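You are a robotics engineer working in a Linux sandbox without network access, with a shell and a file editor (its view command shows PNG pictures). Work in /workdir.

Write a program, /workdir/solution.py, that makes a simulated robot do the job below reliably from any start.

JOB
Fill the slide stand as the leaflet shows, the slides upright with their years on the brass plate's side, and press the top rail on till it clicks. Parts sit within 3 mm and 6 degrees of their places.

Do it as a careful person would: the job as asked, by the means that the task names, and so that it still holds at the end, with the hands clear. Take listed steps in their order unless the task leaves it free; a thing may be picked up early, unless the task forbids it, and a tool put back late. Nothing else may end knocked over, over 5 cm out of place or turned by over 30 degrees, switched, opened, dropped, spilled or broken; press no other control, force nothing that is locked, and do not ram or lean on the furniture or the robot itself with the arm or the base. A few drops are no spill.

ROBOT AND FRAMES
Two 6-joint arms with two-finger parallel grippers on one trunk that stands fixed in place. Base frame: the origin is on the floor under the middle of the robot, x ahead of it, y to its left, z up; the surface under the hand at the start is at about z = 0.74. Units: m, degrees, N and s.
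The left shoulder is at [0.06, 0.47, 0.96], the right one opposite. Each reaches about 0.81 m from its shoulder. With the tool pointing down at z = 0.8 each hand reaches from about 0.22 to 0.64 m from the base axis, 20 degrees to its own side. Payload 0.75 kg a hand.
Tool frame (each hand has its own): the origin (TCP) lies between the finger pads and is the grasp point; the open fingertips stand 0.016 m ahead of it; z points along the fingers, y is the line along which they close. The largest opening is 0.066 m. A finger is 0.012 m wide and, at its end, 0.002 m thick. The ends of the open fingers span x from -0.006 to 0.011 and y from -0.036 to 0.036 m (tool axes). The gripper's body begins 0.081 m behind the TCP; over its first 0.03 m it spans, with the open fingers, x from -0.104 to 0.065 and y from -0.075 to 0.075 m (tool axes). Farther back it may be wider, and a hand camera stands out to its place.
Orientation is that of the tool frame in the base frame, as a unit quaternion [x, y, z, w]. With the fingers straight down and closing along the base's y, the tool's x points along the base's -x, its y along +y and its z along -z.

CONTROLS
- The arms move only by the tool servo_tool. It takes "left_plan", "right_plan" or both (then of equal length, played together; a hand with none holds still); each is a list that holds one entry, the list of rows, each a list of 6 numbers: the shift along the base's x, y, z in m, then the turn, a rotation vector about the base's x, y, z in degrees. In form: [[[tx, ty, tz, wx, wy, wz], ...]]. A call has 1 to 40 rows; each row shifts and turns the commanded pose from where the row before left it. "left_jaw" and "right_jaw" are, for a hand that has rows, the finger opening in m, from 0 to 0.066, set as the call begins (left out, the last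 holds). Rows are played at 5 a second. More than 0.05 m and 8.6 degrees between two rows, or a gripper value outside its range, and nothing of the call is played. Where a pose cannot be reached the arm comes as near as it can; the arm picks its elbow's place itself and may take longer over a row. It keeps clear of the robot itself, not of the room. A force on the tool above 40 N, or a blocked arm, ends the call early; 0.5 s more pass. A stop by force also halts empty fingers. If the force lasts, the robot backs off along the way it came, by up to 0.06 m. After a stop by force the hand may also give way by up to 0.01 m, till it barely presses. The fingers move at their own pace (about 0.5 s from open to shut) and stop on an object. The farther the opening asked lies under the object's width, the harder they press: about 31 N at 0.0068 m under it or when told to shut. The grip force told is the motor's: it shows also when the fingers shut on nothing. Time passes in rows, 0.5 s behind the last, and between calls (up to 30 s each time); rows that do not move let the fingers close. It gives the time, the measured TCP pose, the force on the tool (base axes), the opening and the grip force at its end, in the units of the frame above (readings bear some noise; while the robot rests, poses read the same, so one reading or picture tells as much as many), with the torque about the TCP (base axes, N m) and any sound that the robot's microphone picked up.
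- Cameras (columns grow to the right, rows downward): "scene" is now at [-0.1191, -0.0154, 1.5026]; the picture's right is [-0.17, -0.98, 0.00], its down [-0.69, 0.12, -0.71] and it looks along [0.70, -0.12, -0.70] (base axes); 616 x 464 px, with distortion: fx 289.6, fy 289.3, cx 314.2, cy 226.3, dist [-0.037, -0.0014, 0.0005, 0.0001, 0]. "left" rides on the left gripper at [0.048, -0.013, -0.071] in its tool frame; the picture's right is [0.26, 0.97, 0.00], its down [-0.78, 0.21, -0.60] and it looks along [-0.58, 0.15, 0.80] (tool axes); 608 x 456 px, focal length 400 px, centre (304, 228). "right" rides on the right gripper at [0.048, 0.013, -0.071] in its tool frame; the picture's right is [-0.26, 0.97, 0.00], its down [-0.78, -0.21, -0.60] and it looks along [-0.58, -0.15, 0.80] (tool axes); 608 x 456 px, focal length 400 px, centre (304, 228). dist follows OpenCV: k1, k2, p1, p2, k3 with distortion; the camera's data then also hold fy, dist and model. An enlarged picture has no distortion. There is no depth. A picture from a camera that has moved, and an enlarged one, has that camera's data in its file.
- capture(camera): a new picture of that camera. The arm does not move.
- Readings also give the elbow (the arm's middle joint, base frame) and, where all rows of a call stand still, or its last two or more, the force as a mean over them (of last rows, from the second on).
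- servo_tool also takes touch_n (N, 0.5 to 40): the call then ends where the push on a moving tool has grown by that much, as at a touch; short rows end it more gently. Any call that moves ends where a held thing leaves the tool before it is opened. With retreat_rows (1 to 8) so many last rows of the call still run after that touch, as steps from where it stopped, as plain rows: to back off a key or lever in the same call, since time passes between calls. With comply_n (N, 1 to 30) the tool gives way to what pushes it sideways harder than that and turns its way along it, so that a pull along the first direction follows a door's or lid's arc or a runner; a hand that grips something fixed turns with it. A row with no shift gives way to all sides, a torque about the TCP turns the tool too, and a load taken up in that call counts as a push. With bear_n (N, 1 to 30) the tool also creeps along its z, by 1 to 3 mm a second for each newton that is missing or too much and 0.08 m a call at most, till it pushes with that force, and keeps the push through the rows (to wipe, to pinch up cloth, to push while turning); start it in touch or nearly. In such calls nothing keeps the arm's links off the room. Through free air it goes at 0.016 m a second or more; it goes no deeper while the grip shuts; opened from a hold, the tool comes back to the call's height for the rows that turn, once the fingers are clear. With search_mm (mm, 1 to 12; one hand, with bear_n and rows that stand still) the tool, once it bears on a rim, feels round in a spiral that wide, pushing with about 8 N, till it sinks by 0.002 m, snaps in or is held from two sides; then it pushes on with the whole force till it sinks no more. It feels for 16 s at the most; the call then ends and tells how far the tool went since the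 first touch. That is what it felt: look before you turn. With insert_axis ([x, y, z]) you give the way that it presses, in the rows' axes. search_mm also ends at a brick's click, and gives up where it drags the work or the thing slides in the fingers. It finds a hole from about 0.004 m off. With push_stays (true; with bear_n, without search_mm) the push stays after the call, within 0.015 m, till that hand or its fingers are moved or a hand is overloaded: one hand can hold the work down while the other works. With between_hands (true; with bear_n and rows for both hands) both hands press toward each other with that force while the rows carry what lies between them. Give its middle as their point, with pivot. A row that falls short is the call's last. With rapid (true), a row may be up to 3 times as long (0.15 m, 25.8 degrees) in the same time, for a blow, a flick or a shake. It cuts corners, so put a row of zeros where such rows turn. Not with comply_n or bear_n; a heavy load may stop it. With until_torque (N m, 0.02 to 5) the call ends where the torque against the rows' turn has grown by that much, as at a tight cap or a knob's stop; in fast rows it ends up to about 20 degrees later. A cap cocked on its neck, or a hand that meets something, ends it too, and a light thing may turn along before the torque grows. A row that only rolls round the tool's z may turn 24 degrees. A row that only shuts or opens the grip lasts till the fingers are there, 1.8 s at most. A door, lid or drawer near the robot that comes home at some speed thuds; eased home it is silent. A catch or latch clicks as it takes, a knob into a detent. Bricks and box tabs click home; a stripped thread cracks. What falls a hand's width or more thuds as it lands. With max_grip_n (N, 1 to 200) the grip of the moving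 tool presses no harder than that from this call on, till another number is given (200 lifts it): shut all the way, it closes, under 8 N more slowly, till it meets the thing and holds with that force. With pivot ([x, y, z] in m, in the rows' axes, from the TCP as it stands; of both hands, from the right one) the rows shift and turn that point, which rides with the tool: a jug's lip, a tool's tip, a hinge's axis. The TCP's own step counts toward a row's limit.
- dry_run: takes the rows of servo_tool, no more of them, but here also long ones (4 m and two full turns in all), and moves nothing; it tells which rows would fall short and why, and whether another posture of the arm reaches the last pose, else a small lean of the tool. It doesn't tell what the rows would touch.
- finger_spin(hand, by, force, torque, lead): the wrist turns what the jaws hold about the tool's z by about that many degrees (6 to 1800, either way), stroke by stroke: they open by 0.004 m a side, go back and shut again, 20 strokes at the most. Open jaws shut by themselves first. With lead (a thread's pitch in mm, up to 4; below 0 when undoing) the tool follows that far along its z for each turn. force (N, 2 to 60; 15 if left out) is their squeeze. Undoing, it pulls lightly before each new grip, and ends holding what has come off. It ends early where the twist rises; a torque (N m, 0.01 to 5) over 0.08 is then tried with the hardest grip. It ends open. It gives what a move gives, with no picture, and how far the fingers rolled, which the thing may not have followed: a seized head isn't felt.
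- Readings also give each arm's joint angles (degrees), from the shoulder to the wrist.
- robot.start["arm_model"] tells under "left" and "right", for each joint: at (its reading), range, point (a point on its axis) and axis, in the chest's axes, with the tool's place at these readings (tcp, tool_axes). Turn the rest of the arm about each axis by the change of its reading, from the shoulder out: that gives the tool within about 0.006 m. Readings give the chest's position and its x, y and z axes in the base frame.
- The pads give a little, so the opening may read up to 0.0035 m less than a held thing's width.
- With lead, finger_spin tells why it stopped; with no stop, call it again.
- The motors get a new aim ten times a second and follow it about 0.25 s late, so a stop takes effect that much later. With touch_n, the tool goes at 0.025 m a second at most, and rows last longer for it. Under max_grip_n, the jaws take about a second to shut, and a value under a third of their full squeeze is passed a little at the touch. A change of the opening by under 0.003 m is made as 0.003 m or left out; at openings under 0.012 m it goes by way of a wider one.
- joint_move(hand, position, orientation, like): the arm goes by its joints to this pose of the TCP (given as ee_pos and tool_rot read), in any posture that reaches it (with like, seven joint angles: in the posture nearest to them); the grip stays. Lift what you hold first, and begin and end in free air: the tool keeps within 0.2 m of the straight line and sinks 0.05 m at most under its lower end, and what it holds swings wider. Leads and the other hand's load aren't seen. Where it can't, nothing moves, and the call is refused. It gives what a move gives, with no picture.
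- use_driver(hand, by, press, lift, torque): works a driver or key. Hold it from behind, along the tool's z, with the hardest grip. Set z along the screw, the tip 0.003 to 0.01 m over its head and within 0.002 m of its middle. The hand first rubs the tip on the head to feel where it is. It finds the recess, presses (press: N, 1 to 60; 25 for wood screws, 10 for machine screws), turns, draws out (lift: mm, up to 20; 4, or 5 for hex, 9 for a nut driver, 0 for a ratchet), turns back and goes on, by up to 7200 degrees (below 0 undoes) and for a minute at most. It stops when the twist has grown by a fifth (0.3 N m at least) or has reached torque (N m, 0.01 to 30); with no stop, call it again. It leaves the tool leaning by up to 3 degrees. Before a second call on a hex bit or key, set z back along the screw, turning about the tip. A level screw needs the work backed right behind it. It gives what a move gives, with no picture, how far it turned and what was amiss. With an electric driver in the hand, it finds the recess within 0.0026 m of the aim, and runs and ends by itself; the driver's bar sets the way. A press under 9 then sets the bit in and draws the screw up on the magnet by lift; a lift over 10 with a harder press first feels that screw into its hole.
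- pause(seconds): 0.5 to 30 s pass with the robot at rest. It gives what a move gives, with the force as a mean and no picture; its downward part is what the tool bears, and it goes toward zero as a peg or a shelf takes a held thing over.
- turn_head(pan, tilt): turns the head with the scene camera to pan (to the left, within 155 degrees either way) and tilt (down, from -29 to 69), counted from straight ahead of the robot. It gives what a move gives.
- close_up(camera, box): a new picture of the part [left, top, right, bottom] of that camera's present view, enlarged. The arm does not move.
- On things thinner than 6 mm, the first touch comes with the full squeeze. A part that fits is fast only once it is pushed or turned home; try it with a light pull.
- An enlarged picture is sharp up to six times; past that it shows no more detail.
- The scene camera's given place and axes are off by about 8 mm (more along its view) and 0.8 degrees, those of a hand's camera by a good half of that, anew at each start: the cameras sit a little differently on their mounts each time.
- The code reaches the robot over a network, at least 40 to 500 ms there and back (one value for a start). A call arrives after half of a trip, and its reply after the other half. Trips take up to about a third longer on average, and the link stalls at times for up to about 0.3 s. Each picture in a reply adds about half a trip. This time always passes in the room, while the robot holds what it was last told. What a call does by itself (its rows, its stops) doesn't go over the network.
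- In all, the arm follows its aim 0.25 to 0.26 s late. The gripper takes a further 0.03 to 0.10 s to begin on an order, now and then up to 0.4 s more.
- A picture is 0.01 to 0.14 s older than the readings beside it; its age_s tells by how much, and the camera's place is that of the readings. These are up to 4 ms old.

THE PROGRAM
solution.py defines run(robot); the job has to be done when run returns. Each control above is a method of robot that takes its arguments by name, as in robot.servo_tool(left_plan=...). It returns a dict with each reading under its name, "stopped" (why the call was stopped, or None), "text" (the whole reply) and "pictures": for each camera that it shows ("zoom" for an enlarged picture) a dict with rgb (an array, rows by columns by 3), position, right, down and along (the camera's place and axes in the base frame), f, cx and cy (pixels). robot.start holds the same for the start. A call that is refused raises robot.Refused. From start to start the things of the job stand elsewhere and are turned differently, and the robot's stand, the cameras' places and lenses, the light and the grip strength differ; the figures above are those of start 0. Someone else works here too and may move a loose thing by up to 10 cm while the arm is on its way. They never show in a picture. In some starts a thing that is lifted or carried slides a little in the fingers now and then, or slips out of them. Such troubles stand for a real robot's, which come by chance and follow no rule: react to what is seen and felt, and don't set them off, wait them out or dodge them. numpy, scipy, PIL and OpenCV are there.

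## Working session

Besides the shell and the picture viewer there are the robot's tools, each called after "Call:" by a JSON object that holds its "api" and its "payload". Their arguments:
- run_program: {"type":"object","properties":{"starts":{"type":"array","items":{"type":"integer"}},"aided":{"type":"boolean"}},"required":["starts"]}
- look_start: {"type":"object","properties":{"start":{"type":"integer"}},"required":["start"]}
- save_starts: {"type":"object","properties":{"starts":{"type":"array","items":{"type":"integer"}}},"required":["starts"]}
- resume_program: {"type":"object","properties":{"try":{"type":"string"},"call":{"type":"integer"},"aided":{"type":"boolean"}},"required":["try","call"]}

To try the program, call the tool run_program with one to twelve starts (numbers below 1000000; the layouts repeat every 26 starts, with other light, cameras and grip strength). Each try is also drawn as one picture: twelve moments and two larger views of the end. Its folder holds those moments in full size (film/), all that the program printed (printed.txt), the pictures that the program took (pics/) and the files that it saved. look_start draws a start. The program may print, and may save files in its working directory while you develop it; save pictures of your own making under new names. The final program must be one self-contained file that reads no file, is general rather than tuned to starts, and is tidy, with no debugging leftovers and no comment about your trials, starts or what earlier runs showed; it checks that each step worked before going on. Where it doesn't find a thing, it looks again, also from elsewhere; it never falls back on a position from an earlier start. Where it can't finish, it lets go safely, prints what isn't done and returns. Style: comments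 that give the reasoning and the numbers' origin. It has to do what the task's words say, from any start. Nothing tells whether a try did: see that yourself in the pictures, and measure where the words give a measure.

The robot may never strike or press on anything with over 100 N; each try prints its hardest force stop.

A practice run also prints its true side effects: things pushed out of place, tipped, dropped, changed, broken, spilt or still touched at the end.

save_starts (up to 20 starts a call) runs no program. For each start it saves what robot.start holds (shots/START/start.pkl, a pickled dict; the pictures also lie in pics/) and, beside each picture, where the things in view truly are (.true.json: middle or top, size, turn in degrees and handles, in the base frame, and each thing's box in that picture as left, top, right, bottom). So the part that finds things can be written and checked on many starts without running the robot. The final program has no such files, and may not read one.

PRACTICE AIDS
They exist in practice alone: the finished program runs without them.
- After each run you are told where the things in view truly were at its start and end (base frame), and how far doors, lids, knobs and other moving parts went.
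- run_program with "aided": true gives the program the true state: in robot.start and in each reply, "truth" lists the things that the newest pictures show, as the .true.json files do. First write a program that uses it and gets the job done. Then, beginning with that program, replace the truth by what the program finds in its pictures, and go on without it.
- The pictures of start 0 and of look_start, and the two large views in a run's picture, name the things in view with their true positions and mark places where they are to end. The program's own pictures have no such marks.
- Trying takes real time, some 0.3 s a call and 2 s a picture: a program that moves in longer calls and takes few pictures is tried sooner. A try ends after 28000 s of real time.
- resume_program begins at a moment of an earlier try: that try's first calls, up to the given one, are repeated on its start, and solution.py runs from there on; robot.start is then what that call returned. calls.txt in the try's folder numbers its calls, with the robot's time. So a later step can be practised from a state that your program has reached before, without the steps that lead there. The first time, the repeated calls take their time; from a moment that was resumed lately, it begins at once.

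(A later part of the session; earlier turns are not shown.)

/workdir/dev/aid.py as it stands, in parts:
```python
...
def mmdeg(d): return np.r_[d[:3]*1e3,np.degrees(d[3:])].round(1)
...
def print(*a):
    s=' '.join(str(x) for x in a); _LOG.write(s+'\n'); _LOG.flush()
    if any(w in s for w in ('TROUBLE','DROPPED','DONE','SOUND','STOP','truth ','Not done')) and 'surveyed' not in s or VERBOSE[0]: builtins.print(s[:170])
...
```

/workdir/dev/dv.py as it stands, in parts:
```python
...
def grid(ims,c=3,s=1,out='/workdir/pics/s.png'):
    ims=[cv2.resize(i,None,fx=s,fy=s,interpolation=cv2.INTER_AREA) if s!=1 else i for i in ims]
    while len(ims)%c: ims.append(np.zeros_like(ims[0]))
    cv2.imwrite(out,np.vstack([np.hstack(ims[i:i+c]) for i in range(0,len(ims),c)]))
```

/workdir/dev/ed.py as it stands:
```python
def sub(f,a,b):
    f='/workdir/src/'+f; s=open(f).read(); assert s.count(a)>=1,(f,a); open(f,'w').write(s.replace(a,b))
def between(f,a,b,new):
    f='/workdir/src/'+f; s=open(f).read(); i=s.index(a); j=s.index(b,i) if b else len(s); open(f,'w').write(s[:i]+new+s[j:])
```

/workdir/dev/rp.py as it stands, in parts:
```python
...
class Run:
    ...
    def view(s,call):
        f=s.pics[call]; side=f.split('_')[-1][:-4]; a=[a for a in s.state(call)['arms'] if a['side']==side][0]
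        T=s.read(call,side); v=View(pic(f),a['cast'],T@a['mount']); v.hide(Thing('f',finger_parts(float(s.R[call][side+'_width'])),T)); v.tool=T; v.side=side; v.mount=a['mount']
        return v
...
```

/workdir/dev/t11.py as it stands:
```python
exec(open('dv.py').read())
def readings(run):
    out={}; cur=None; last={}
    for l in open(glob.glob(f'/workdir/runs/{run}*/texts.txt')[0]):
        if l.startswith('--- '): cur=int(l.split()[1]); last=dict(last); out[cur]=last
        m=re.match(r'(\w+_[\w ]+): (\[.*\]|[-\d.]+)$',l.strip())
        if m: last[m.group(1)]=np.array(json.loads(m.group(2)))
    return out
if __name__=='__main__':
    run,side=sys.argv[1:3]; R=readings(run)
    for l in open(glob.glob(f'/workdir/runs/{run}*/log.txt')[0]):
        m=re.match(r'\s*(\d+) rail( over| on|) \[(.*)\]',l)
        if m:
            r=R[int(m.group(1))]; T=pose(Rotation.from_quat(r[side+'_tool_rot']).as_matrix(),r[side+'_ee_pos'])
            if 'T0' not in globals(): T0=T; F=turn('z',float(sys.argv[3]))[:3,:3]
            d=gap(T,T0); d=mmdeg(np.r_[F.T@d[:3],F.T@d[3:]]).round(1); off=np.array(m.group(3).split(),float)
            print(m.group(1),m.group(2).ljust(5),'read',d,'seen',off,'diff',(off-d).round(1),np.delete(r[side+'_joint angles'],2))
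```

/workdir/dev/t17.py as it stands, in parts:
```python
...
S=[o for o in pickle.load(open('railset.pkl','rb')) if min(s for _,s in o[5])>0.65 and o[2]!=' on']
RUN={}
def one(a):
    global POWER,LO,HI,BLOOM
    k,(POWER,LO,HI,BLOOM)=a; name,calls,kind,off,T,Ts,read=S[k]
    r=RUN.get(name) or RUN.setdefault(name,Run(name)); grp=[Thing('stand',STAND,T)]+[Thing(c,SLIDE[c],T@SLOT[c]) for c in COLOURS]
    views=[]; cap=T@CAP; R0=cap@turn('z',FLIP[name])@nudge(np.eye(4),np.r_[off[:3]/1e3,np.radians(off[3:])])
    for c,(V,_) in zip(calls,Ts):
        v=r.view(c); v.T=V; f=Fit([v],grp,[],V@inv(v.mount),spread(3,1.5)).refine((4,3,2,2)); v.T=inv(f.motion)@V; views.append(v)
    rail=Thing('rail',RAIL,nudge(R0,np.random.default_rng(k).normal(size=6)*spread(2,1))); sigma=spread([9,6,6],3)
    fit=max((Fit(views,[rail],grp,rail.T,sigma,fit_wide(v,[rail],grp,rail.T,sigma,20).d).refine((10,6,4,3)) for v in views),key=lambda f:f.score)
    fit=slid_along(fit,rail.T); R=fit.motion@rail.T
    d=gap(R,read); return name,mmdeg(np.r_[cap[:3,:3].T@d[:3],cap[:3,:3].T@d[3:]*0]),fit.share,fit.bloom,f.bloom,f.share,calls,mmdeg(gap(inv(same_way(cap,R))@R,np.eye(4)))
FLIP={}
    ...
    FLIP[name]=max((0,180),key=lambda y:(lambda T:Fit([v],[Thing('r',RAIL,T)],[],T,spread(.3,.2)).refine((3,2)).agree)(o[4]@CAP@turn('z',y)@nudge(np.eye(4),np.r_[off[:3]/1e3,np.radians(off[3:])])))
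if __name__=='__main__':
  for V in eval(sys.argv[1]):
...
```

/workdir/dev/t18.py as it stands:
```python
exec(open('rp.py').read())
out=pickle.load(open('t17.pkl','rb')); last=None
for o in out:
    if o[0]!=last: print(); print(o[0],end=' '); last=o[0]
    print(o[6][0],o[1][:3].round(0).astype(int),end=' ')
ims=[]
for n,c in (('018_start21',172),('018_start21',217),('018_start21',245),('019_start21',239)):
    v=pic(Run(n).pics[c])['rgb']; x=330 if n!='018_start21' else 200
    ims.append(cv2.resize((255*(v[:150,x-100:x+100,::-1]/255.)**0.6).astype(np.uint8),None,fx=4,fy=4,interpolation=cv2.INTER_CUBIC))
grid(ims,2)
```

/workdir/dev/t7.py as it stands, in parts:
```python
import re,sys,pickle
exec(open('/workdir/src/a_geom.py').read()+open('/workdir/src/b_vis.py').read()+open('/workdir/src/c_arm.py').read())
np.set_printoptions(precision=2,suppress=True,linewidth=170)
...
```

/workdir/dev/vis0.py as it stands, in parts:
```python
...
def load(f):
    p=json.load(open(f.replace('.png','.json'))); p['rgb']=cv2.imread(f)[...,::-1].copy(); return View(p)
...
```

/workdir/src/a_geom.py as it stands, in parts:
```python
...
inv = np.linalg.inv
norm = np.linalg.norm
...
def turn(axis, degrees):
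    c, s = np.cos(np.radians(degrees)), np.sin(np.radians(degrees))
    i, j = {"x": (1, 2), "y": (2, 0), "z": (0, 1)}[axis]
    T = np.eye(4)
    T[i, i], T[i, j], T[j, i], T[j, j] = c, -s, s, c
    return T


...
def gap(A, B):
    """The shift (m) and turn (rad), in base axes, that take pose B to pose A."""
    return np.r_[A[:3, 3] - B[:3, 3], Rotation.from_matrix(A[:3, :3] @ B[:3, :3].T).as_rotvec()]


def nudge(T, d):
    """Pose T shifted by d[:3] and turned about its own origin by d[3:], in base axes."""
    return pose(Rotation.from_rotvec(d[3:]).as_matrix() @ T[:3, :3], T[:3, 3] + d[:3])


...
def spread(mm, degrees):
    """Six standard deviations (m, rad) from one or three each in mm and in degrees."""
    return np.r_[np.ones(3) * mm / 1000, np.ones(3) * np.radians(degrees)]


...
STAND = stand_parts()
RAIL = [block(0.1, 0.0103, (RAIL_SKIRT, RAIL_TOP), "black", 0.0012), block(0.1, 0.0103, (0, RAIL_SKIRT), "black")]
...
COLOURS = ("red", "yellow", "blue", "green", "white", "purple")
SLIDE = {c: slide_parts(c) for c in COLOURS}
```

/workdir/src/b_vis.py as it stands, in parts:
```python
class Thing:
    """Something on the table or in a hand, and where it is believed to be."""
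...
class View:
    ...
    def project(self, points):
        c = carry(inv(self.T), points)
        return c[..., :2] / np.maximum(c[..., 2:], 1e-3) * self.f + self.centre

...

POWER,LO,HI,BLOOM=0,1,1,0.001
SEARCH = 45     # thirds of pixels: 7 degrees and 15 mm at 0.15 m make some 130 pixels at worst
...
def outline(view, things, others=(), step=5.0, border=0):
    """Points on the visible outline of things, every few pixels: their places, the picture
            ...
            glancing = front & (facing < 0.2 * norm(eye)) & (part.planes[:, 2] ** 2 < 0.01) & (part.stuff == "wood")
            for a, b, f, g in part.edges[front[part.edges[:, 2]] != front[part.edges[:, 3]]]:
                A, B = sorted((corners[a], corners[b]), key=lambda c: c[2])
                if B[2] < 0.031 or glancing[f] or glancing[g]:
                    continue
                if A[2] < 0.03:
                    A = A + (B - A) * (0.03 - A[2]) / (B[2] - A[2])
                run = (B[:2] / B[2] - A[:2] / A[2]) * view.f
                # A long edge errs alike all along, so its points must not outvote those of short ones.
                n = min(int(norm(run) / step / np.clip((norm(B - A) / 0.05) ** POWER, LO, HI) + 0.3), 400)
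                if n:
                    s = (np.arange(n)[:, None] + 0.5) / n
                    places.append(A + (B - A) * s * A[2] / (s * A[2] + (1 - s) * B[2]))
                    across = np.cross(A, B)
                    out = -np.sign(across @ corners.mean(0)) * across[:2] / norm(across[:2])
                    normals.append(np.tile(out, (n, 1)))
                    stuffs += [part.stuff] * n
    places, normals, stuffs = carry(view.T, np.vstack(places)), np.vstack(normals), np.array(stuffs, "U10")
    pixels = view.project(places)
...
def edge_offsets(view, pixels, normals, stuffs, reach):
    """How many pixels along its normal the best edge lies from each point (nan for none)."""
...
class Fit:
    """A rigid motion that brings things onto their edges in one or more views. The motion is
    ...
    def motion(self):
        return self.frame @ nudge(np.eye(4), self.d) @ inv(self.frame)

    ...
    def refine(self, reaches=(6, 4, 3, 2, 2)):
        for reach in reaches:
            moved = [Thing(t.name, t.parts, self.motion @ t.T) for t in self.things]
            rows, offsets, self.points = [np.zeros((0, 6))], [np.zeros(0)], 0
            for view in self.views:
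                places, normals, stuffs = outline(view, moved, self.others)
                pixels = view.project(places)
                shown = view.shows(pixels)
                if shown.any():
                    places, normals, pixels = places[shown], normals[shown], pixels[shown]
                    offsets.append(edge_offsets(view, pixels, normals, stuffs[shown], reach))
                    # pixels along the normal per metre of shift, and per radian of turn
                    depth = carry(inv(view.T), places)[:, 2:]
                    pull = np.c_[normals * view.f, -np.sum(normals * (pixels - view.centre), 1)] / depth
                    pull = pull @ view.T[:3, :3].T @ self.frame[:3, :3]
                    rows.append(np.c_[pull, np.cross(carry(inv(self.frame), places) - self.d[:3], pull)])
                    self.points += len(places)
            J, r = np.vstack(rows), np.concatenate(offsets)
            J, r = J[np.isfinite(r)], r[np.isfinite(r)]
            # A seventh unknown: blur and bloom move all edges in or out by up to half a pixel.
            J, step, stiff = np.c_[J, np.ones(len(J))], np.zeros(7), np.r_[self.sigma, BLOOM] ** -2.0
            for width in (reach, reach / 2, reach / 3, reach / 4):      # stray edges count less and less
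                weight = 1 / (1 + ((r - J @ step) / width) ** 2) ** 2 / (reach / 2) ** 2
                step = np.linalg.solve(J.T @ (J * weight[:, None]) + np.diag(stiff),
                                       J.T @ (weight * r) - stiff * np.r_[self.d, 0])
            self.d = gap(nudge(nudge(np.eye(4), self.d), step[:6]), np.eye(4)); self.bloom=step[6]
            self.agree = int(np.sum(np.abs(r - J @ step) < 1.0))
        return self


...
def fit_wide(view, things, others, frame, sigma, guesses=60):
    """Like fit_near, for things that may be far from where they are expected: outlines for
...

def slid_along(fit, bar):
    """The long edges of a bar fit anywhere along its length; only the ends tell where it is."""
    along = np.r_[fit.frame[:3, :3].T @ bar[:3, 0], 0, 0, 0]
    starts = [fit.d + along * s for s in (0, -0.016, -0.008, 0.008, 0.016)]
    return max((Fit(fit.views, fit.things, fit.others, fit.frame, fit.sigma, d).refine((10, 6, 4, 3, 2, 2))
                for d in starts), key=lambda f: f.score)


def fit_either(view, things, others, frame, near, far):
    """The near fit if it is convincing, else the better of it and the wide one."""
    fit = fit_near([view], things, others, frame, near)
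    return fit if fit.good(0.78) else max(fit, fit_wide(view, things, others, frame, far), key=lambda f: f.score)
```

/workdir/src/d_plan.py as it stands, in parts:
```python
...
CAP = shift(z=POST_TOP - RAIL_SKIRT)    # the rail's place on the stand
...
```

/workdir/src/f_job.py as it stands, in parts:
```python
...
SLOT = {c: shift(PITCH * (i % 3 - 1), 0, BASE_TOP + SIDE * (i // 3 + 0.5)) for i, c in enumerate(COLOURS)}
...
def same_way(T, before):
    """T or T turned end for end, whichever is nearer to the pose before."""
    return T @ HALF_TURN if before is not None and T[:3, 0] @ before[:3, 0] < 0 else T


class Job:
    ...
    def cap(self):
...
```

View /workdir/pics/s.png

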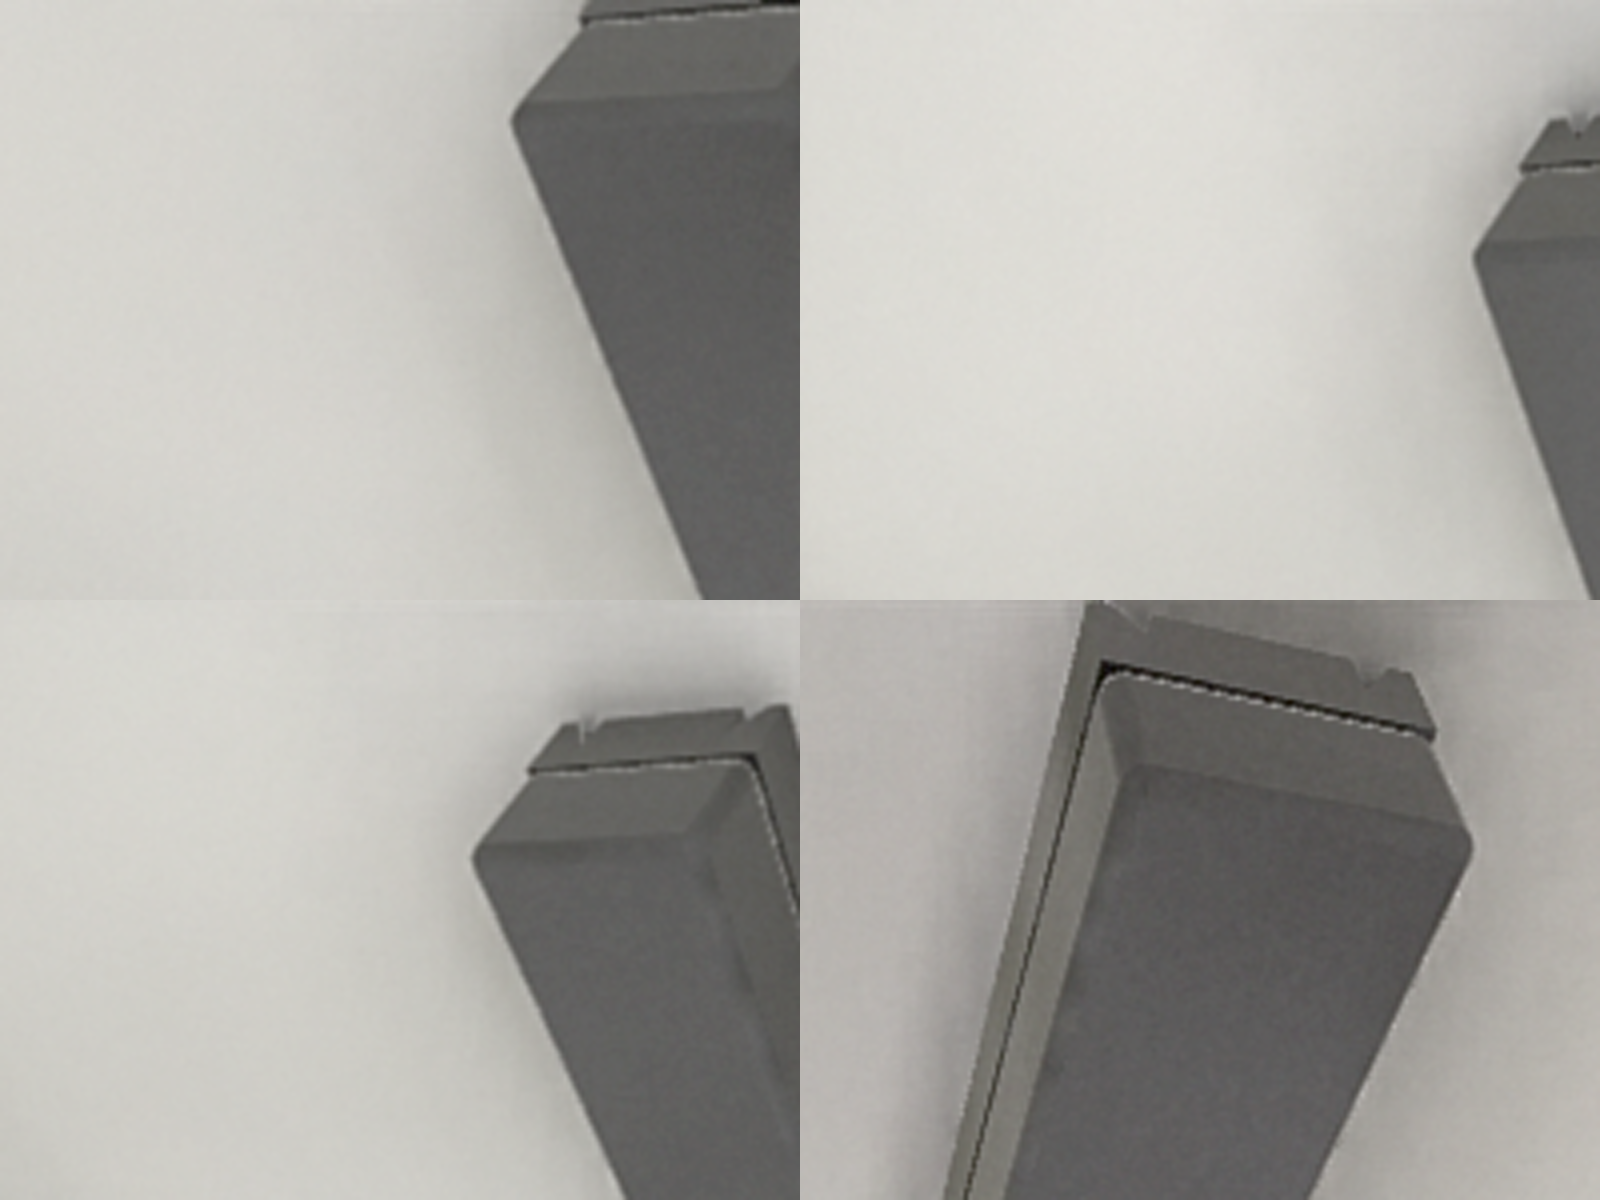

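```bash
cd /workdir/dev; cat > p.py <<'E'
from ed import *
sub('b_vis.py','''                # A long edge errs alike all along, so its points must not outvote those of short ones.
                n = min(int(norm(run) / step / np.clip((norm(B - A) / 0.05) ** POWER, LO, HI) + 0.3), 400)
''','''                # Only the rail's short ends tell where it is; its long edges must not outvote them.
                spacing = step * (np.clip(norm(B - A) / 0.04, LO, HI) if thing.parts is RAIL else 1)
                n = min(int(norm(run) / spacing + 0.3), 400)
''')
sub('b_vis.py','''            # A seventh unknown: blur and bloom move all edges in or out by up to half a pixel.
            J, step, stiff = np.c_[J, np.ones(len(J))], np.zeros(7), np.r_[self.sigma, BLOOM] ** -2.0
''','''            step, stiff = np.zeros(6), self.sigma ** -2.0
''')
sub('b_vis.py','''                step = np.linalg.solve(J.T @ (J * weight[:, None]) + np.diag(stiff),
                                       J.T @ (weight * r) - stiff * np.r_[self.d, 0])
            self.d = gap(nudge(nudge(np.eye(4), self.d), step[:6]), np.eye(4)); self.bloom=step[6]
''','''                step = np.linalg.solve(J.T @ (J * weight[:, None]) + np.diag(stiff), J.T @ (weight * r) - stiff * self.d)
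            self.d = gap(nudge(nudge(np.eye(4), self.d), step), np.eye(4))
''')
between('b_vis.py','def slid_along','def fit_either','''def slid_along(fit, bar):
    """The long edges of a bar fit anywhere along its length, and almost as well nearer to a camera
    or farther from it. Each of these ways is tried for a better fit of the ends."""
    for way in [bar[:3, 0]] + [bar[:3, 3] - view.T[:3, 3] for view in fit.views]:
        step = np.r_[fit.frame[:3, :3].T @ way / norm(way), 0, 0, 0]
        fit = max([fit] + [Fit(fit.views, fit.things, fit.others, fit.frame, fit.sigma, fit.d + step * s).refine((6, 4, 3, 2, 2))
                           for s in (-0.016, -0.008, 0, 0.008, 0.016)], key=lambda f: f.score)
    return fit


''')
sub('b_vis.py','POWER,LO,HI,BLOOM=0,1,1,0.001','LO,HI=0.4,3')
E
python3 p.py; sed -i 's/global POWER,LO,HI,BLOOM/global LO,HI/; s/k,(POWER,LO,HI,BLOOM)=a/k,(LO,HI,ROLL)=a/; s/sigma=spread(\[9,6,6\],3)/sigma=spread([9,9,9],[ROLL,3,3])/; s/fit.bloom,f.bloom/0,0/; s/refine((10,6,4,3)) for v/refine((10,6,4,3,2)) for v/' t17.py
export OMP_NUM_THREADS=1 OPENBLAS_NUM_THREADS=1; python3 t17.py "[(1,1,3),(0.3,4,3),(0.4,3,1.5),(0.4,3,3)]" | cut -c1-130; python3 t18.py
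```

```text
(1, 1, 3) rms [2.88 4.98 2.3 ] 111: [3.62 4.22 2.27] max [ 9.4 25.  10.5] share [0.61 0.71 0.81] bloom [0. 0. 0.] [0. 0. 0.] stand
(0.3, 4, 3) rms [1.55 3.65 1.83] 111: [1.63 2.23 1.65] max [ 7.3 21.7  8.9] share [0.67 0.72 0.82] bloom [0. 0. 0.] [0. 0. 0.] sta
(0.4, 3, 1.5) rms [2.17 3.73 1.83] 111: [2.66 2.73 1.74] max [ 7.7 21.7  8.9] share [0.63 0.7  0.81] bloom [0. 0. 0.] [0. 0. 0.] s
(0.4, 3, 3) rms [2.15 3.81 1.85] 111: [2.65 2.73 1.74] max [ 7.6 22.8  9.2] share [0.65 0.71 0.81] bloom [0. 0. 0.] [0. 0. 0.] sta

018_start101 211 [-28 -11 -18] 216 [-28 -12 -17] 222 [-28 -11 -18] 
018_start102 192 [ -3   3 -19] 199 [ -3   4 -19] 
018_start104 219 [  8 -16 -18] 
018_start106 268 [  2  -3 -18] 274 [  1   2 -19] 279 [  1   3 -19] 289 [  3  -1 -17] 
019_start106 210 [-15  11 -21] 214 [-11   9 -19] 
019_start107 209 [ -8  14 -18] 215 [ -9  13 -19] 
019_start108 218 [-24  28 -33] 223 [-16   8 -21] 230 [-17   5 -24] 237 [-17   5 -23] 241 [-17   5 -24] 
019_start109 230 [ 15   8 -19] 236 [ 15   8 -21] 
019_start110 206 [-12   2 -22] 210 [-14  -1 -22] 
019_start111 212 [  7   3 -28] 216 [  3  10 -25] 221 [  4   8 -27] 231 [ -4  15 -24] 237 [  6   5 -28] 242 [  3   9 -27] 248 [  4   8 -27] 259 [  4   8 -26] 265 [  4   9 -27] 291 [  4  10 -28] 296 [  3  10 -28] 302 [  4   8 -29] 308 [  4   8 -29] 314 [  4   8 -29] 318 [  5   9 -29] 324 [ -4  15 -27] 335 [  4   7 -28] 340 [  6   7 -31] 345 [  4   9 -29] 351 [  4   9 -29] 361 [ 10   2 -33] 367 [  3  11 -28] 373 [  3   9 -29] 384 [  4   9 -28] 391 [  4  10 -28] 396 [  4   8 -29] 
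019_start112 241 [-19  -3 -20] 245 [-20  -1 -20] 251 [-20   2 -23] 256 [-20  -1 -22] 261 [-20  -1 -21] 
```

```bash
cd /workdir/dev; cat > t19.py <<'E'
exec(open('t17.py').read().split("if __name__")[0])
LO,HI=0.3,4
ims=[]
for k,o in enumerate(S):
    if (o[0][-3:],o[1][0]) in (('111',231),('111',324),('111',361),('108',218),('108',223)):
        name,calls,kind,off,T,Ts,read=o; r=Run(name); grp=[Thing('stand',STAND,T)]+[Thing(c,SLIDE[c],T@SLOT[c]) for c in COLOURS]
        views=[]; cap=T@CAP; R0=cap@turn('z',FLIP[name])@nudge(np.eye(4),np.r_[off[:3]/1e3,np.radians(off[3:])])
        for c,(V,_) in zip(calls,Ts):
            v=r.view(c); v.T=V; f=Fit([v],grp,[],V@inv(v.mount),spread(3,1.5)).refine((4,3,2,2)); v.T=inv(f.motion)@V; views.append(v)
        good=np.array([4,9,-28] if '111' in name else [-17,5,-23])/1e3
        R1=R0.copy(); R1[:3,3]=read[:3,3]+cap[:3,:3]@good
        for R in (R0,R1):
            f=Fit(views,[Thing('rail',RAIL,R)],grp,R,spread(9,3)).refine((6,4,3,2,2)); d=gap(f.motion@R,read)
            print(name,calls,(cap[:3,:3].T@d[:3]*1e3).round(1),f.agree,f.points,round(f.score,1),mmdeg(f.d))
        for v in views:
            th=[Thing('rail',RAIL,f.motion@R)]; u=v.project(th[0].T[:3,3]).astype(int)
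            im=np.pad(v.rgb,((200,200),(200,200),(0,0)))[u[1]+200-45:u[1]+200+65,u[0]+200-160:u[0]+200+160]
            im=cv2.resize((255*(im[...,::-1]/255.)**0.7).astype(np.uint8),None,fx=3,fy=3,interpolation=cv2.INTER_CUBIC)
            P,N,_=outline(v,th,grp); U=v.project(P); o_=edge_offsets(v,U,N,_,2)
            for p,e in zip((U-u+[160,45]+0.5)*3-0.5,o_): cv2.circle(im,tuple(p.round().astype(int).tolist()),2,(0,255,0) if abs(e)<1 else (0,0,255),-1)
            ims.append(im)
grid(ims,2)
E
python3 t19.py
```

```text
019_start108 [218, 220] [-24.   27.2 -32.6] 82 117 35.1 [-0.18 -0.18 -0.03 -0.46 -0.06 -0.8 ]
019_start108 [218, 220] [-16.8   2.6 -24.5] 70 117 22.4 [ 0.22 -2.05 -1.89 -1.66 -0.5   0.88]
019_start108 [223, 225] [-16.3   7.8 -21.1] 72 97 32.3 [ 4.34 -2.11  1.2   1.66  0.02  0.14]
019_start108 [223, 225] [-16.3   7.8 -21.1] 72 97 32.5 [0.72 3.02 1.47 1.66 0.04 0.19]
019_start111 [231, 233] [  2.9  10.1 -26.9] 63 88 25.0 [ 7.35 -5.48 -2.8  -1.95 -1.02  1.4 ]
019_start111 [231, 233] [  3.  10. -27.] 63 88 26.5 [-1.04  1.04  0.94 -2.09 -1.03  1.41]
019_start111 [324, 326] [  3.4   9.7 -30. ] 70 93 28.9 [ 7.92 -5.86 -3.2  -2.79 -1.23  1.48]
019_start111 [324, 326] [  3.5   9.6 -30. ] 70 93 30.7 [-0.5   0.49 -2.07 -2.87 -1.23  1.48]
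019_start111 [361, 363] [  5.7   7.4 -30.6] 66 92 28.4 [-3.64  4.42  2.14  0.17  0.41  0.49]
019_start111 [361, 363] [  5.6   7.5 -30.6] 66 92 28.9 [ 1.62 -1.42 -2.6   0.26  0.41  0.49]
```

View /workdir/pics/s.png

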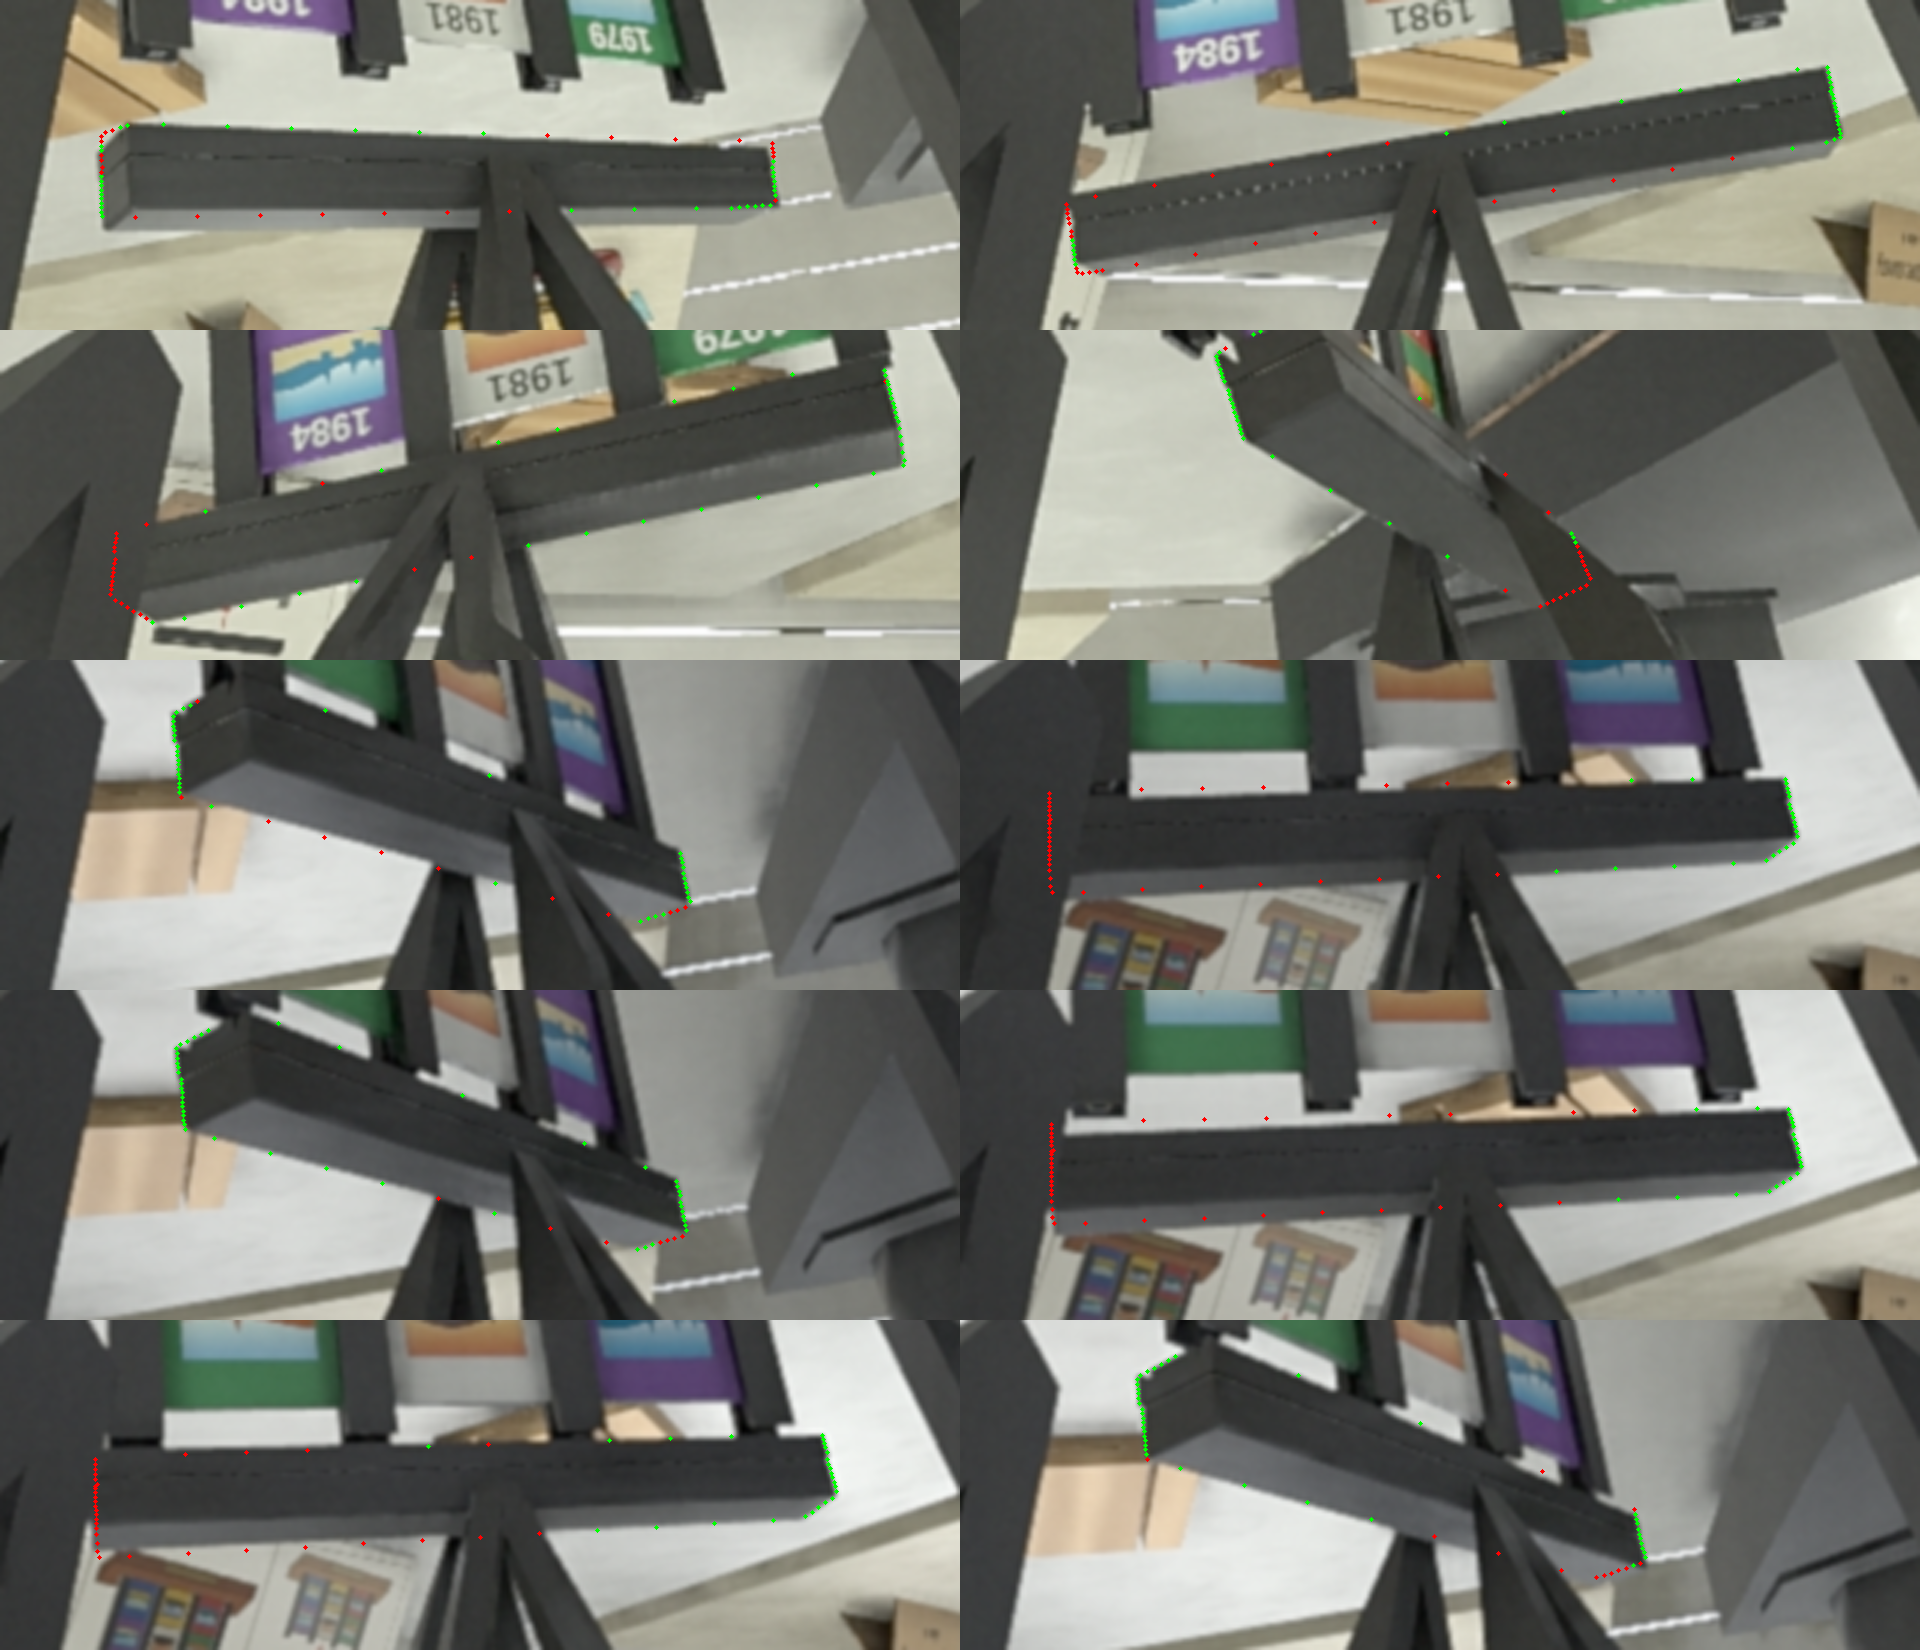

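```bash
cd /workdir/dev; cat > t20.py <<'E'
exec(open('rp.py').read())
for n,side,cs in (('019_start111','left',[(215,217),(220,222),(230,232),(236,238),(323,325),(360,362),(241,243)]),('019_start108','left',[(217,219),(222,224)]),('019_start108','right',[(217,219),(222,224)])):
    r=Run(n)
    for a,b in cs: print(n,side,a,b,mmdeg(gap(r.read(b,side),r.read(a,side))),r.R[b][side+'_joint angles']-r.R[a][side+'_joint angles'])
E
python3 t20.py; grep -A8 -- '--- 231 ' ../runs/019_start111/texts.txt | cut -c1-250; sed -n '/ cap /,/press/p' ../runs/019_start108/log.txt | cut -c1-120 | head -24
```

```text
019_start111 left 215 217 [-0.1   0.8  -2.4   0.06  0.09  0.16] [ 0.   0.1  0.   0.3  0.1 -0.2  0. ]
019_start111 left 220 222 [-0.5  0.5  1.2  0.   0.   0. ] [ 0.1 -0.1  0.   0.1  0.   0.1  0. ]
019_start111 left 230 232 [ 0.7  -1.    2.6  -0.32 -0.07 -0.01] [ 0.  -0.2  0.  -0.3  0.  -0.1  0. ]
019_start111 left 236 238 [ 0.9  -1.7   2.3  -0.44 -0.26 -0.03] [ 0.   0.   0.  -0.4  0.1  0.   0. ]
019_start111 left 323 325 [-0.3  -0.7   2.5  -0.03 -0.25 -0.01] [ 0.1 -0.1  0.  -0.2 -0.1  0.3  0.1]
019_start111 left 360 362 [ 0.7  -0.8   2.5  -0.35 -0.32 -0.01] [ 0.  -0.2  0.  -0.2  0.  -0.1 -0.1]
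019_start111 left 241 243 [-0.2   0.4   1.   -0.19  0.13 -0.  ] [ 0.  -0.2  0.   0.2  0.1 -0.1  0. ]
019_start108 left 217 219 [-0.4   0.2  -1.    0.03  0.11 -0.11] [ 0.   0.1  0.   0.1  0.   0.  -0.1]
019_start108 left 222 224 [ 0.1 -0.4 -0.2  0.   0.   0. ] [ 0.1  0.   0.  -0.1 -0.1  0.1  0. ]
019_start108 right 217 219 [-142.     63.9     1.9    -1.93   -0.08  -38.92] [ 35.4  -9.4   0.   11.6 -50.5 -19.6 103.1]
019_start108 right 222 224 [282.3  -63.6    1.3    5.43  -0.89  89.32] [ -49.5   45.2    0.   -74.5   59.3   59.2 -149.3]
--- 231 capture {'camera': 'right'}
taken
--- 232 servo_tool {'right_plan': 18}
time_s: 494.1
left_ee_pos: [0.3276, 0.0172, 0.904]
left_tool_rot: [0.545, 0.837, 0.042, 0.009]
left_force: [2.8, -5.2, -5.0]
left_wrist_torque: [0.14, 0.0, 0.03]
left_width: 0.0198
202 cap left (array([0.003, 0.   , 0.02 ]), array([ 0.,  0., -1.]))
204 ov102 locate rail 1.00/176 [-2.4 -2.9  0.6 -0.7 -0.  -0.9]
207 ov103 locate rail 0.99/213 [-2.  -0.8  1.5 -4.1  0.1 -0.2]
212 felt 4.491
218 ov104 locate stand 0.91/349 [-6.4  0.   0.   0.5 -0.9 -0.4]
220 ov105 locate stand 0.94/381 [-0.1 -1.6  1.2  0.7  0.5  0.6]
220 ov106 rail rail 0.89/194 [ -6.8  22.8 -12.4 -11.1  -0.7  -0.4]
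220 ov107 rail rail 0.89/194 [ -6.8  22.8 -12.4 -11.1  -0.7  -0.4]
220 rail [ -6.8  21.2  17.  -11.3  -0.5  -0.2]
223 ov108 locate stand 0.91/388 [ 0.6 -1.   0.7  0.3  0.3 -0. ]
225 ov109 locate stand 0.82/282 [-3.5  1.7  0.3  0.2 -0.3 -1.9]
225 ov110 rail rail 0.76/147 [  3.3 -23.1   5.5   9.3   0.5   1. ]
225 ov111 rail rail 0.76/147 [  3.3 -23.1   5.5   9.3   0.5   1. ]
225 rail over [  5.  -22.   18.9   9.3   0.5   0.9]
230 ov112 locate stand 0.88/336 [-0.3 -0.4 -0.2  0.   0.1 -0. ]
232 ov113 locate stand 0.94/375 [-0.1 -0.  -0.   0.   0.2 -0.1]
232 ov114 rail rail 0.87/162 [ 4.  -3.1 -0.5  0.7 -0.3 -1.1]
232 ov115 rail rail 0.87/162 [ 4.  -3.1 -0.5  0.7 -0.3 -1.1]
232 rail over [ 4.8 -5.6 13.6  0.4 -0.6 -1.4]
237 ov116 locate stand 0.93/379 [-0.5 -0.1 -0.2 -0.   0.2 -0.1]
239 ov117 locate stand 0.89/336 [-0.8 -0.  -1.3  0.1  0.1  0.2]
239 ov118 rail rail 0.89/178 [-0.2  1.6  0.2  0.7  0.2  0.9]
239 ov119 rail rail 0.89/178 [-0.2  1.6  0.2  0.7  0.2  0.9]
239 rail over [ 0.1  1.5 11.1  0.6  0.1  1.2]
```

```bash
cd /workdir/dev; sed -i "s/if (o\[0\]\[-3:\],o\[1\]\[0\]) in .*/if (o[0][-3:],o[1][0]) in (('108',218),):/; s/for R in (R0,R1):/for R in (R1,R0):/" t19.py; sed -i 's/^        for v in views:/        for v in views:\n            print(carry(inv(cap),v.T[:3,3]))/' t19.py; python3 t19.py; cd ..; python3 - <<'E'
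import cv2,numpy as np
a=cv2.imread('/workdir/pics/s.png'); b=np.hstack([cv2.imread(f'/workdir/runs/019_start108/ov_{i}.png') for i in (104,105,107)])
cv2.imwrite('/workdir/pics/s.png',np.vstack([a[:,:1824],b]))
E
```

```text
019_start108 [218, 220] [-16.8   2.6 -24.5] 70 117 22.4 [ 0.22 -2.05 -1.89 -1.66 -0.5   0.88]
019_start108 [218, 220] [-24.   27.2 -32.6] 82 117 35.1 [-0.18 -0.18 -0.03 -0.46 -0.06 -0.8 ]
[ 0.1874 -0.2506  0.1175]
[-0.0209 -0.3095  0.1208]
```

View /workdir/pics/s.png

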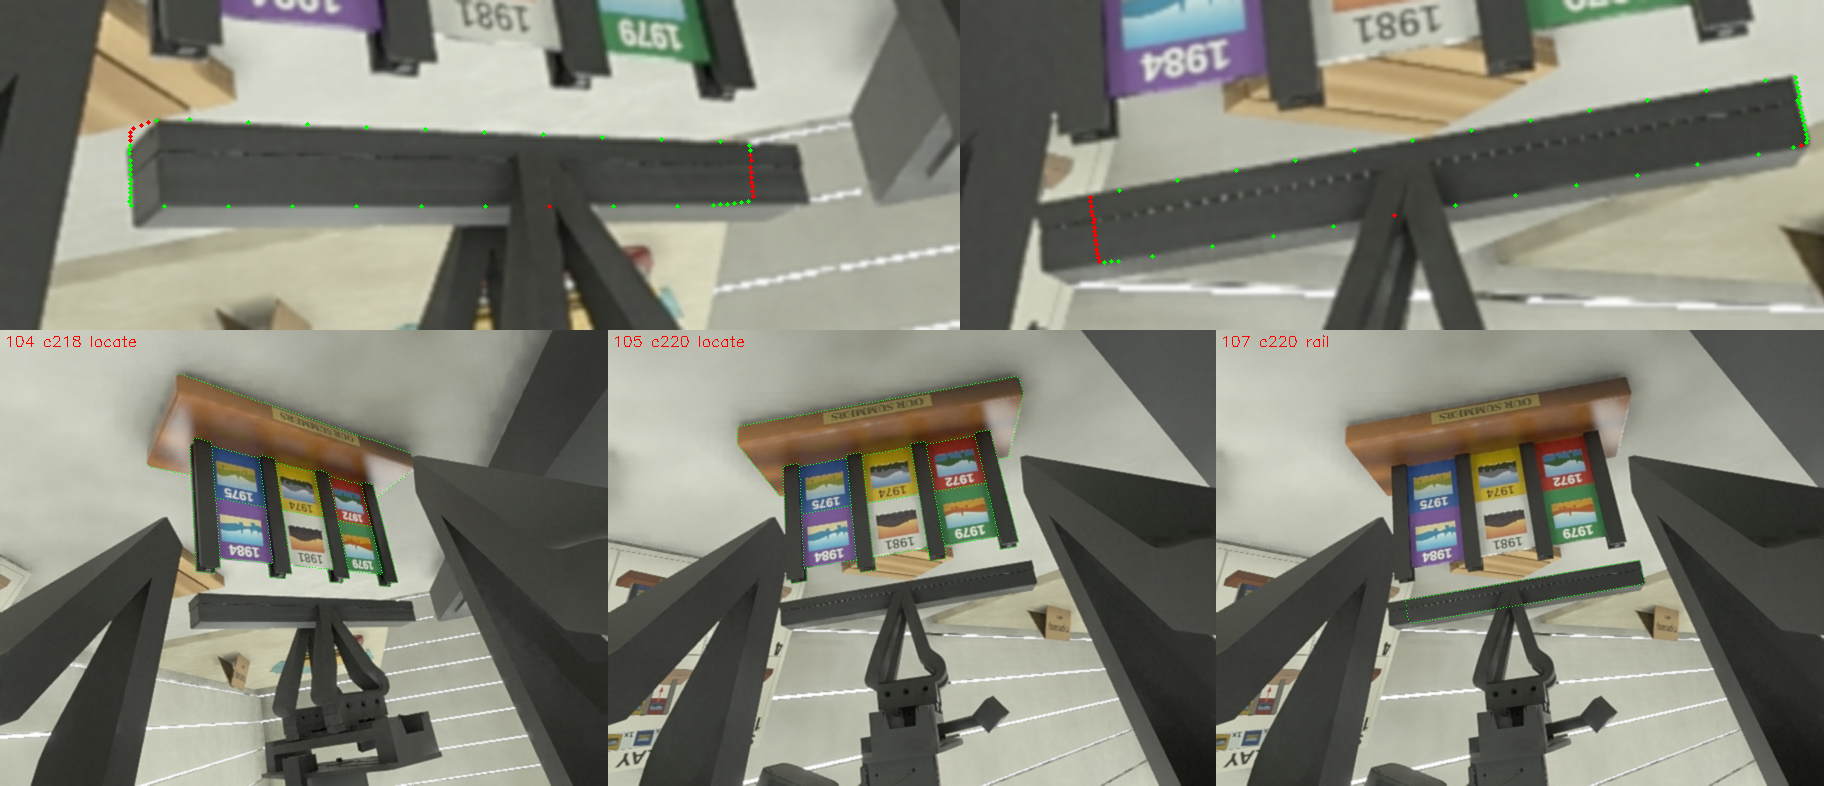

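```bash
cd /workdir/dev; cat > t21.py <<'E'
exec(open('t17.py').read().split("def one")[0])
import copy
prev=pickle.load(open('t17.pkl','rb')); MED={n:np.median([o[1][:3] for o in prev if o[0]==n],0) for n in {o[0] for o in prev}}
exec("FLIP={}"+open('t17.py').read().split("FLIP={}")[1].split("if __name")[0])
def lifted(v,k):
    w=copy.copy(v); white=np.percentile(v.rgb.reshape(-1,3)[::7],85,axis=0); w.rgb=np.maximum(v.rgb,k*white).astype(np.float32)
    w.light=np.log(cv2.GaussianBlur(w.rgb,(0,0),0.7)+6).mean(2); w.hue=0*v.hue; w.likeness_of,w.edges_of={},{}
    return w
def one(a):
    global LO,HI
    k,(LO,HI,K,ROLL)=a; name,calls,kind,off,T,Ts,read=S[k]
    r=RUN.get(name) or RUN.setdefault(name,Run(name)); grp=[Thing('stand',STAND,T)]+[Thing(c,SLIDE[c],T@SLOT[c]) for c in COLOURS]
    views=[]; cap=T@CAP; R0=cap@turn('z',FLIP[name])@nudge(np.eye(4),np.r_[off[:3]/1e3,0,np.radians(off[4:])]); R0[:3,3]=read[:3,3]+cap[:3,:3]@MED[name]/1e3
    for c,(V,_) in zip(calls,Ts):
        v=r.view(c); v.T=V; f=Fit([v],grp,[],V@inv(v.mount),spread(3,1.5)).refine((4,3,2,2)); v.T=inv(f.motion)@V; views.append(lifted(v,K) if K else v)
    rail=Thing('rail',RAIL,nudge(R0,np.random.default_rng(k).normal(size=6)*spread(5,2))); sigma=spread([9,9,9],[ROLL,3,3])
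    fit=max((Fit(views,[rail],grp,rail.T,sigma,fit_wide(v,[rail],grp,rail.T,sigma,30).d).refine((10,6,4,3,2)) for v in views),key=lambda f:f.score)
    fit=slid_along(fit,rail.T); R=fit.motion@rail.T
    side='left' if v.side=='right' else 'right'; moved=norm(gap(r.read(calls[0],side),read)[:3])
    d=gap(R,read); return name,mmdeg(np.r_[cap[:3,:3].T@d[:3],cap[:3,:3].T@d[3:]*0]),fit.share,moved,0,f.share,calls,mmdeg(gap(inv(same_way(cap,R))@R,np.eye(4)))
if __name__=='__main__':
  for V in eval(sys.argv[1]):
    t0=time.time()
    with mp.Pool(2) as p: out=p.map(one,[(k,V) for k in range(len(S))])
    res=np.array([o[1][:3]-MED[o[0]] for o in out]); still=np.array([o[3]<0.0015 for o in out])
    print(V,'rms',np.sqrt((res**2).mean(0)).round(2),'still',still.sum(),np.sqrt((res[still]**2).mean(0)).round(2),'share',np.percentile([o[2] for o in out],(0,10,50)).round(2),round(time.time()-t0),[(o[0][-3:],o[6][0],round(o[3]*1e3),r.round().astype(int).tolist()) for o,r in zip(out,res) if norm(r)>4.5])
E
export OMP_NUM_THREADS=1 OPENBLAS_NUM_THREADS=1; python3 t21.py "[(0.4,3,0,3),(0.4,3,0.5,3),(0.4,3,0.62,3),(0.5,2,0.56,3),(0.3,4,0.56,3)]"
```

```text
(0.4, 3, 0, 3) rms [1.23 1.53 1.3 ] still 44 [0.49 1.22 1.05] share [0.63 0.69 0.8 ] 60 [('108', 223, 0, [1, -3, 4]), ('111', 231, 3, [-7, 6, 4])]
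(0.4, 3, 0.5, 3) rms [1.66 2.36 1.39] still 44 [1.13 2.28 1.15] share [0.51 0.61 0.72] 59 [('106', 268, 1, [2, -5, 1]), ('108', 223, 0, [1, -5, 5]), ('111', 231, 3, [-9, 7, 5]), ('111', 259, 1, [3, -5, 0]), ('111', 335, 1, [3, -5, -1]), ('112', 241, 1, [2, -7, 3])]
(0.4, 3, 0.62, 3) rms [1.57 3.31 1.76] still 44 [0.98 3.19 1.57] share [0.46 0.56 0.67] 65 [('108', 223, 0, [2, -16, 8]), ('110', 206, 1, [1, 5, -1]), ('111', 231, 3, [-9, 11, 6]), ('111', 259, 1, [2, -4, 1]), ('112', 241, 1, [2, -7, 3])]
(0.5, 2, 0.56, 3) rms [1.75 2.4  1.46] still 44 [1.21 2.28 1.18] share [0.55 0.61 0.7 ] 76 [('108', 223, 0, [0, -3, 4]), ('110', 206, 1, [1, 4, -1]), ('111', 212, 1, [3, -4, 1]), ('111', 231, 3, [-9, 7, 5]), ('111', 259, 1, [3, -5, 0]), ('111', 335, 1, [4, -5, -2]), ('111', 361, 3, [3, -3, -3]), ('112', 241, 1, [2, -7, 3])]
(0.3, 4, 0.56, 3) rms [0.9  2.38 1.4 ] still 44 [0.82 2.55 1.39] share [0.5  0.61 0.72] 54 [('108', 223, 0, [1, -12, 7]), ('110', 206, 1, [1, 4, -1]), ('112', 241, 1, [2, -7, 3])]
```

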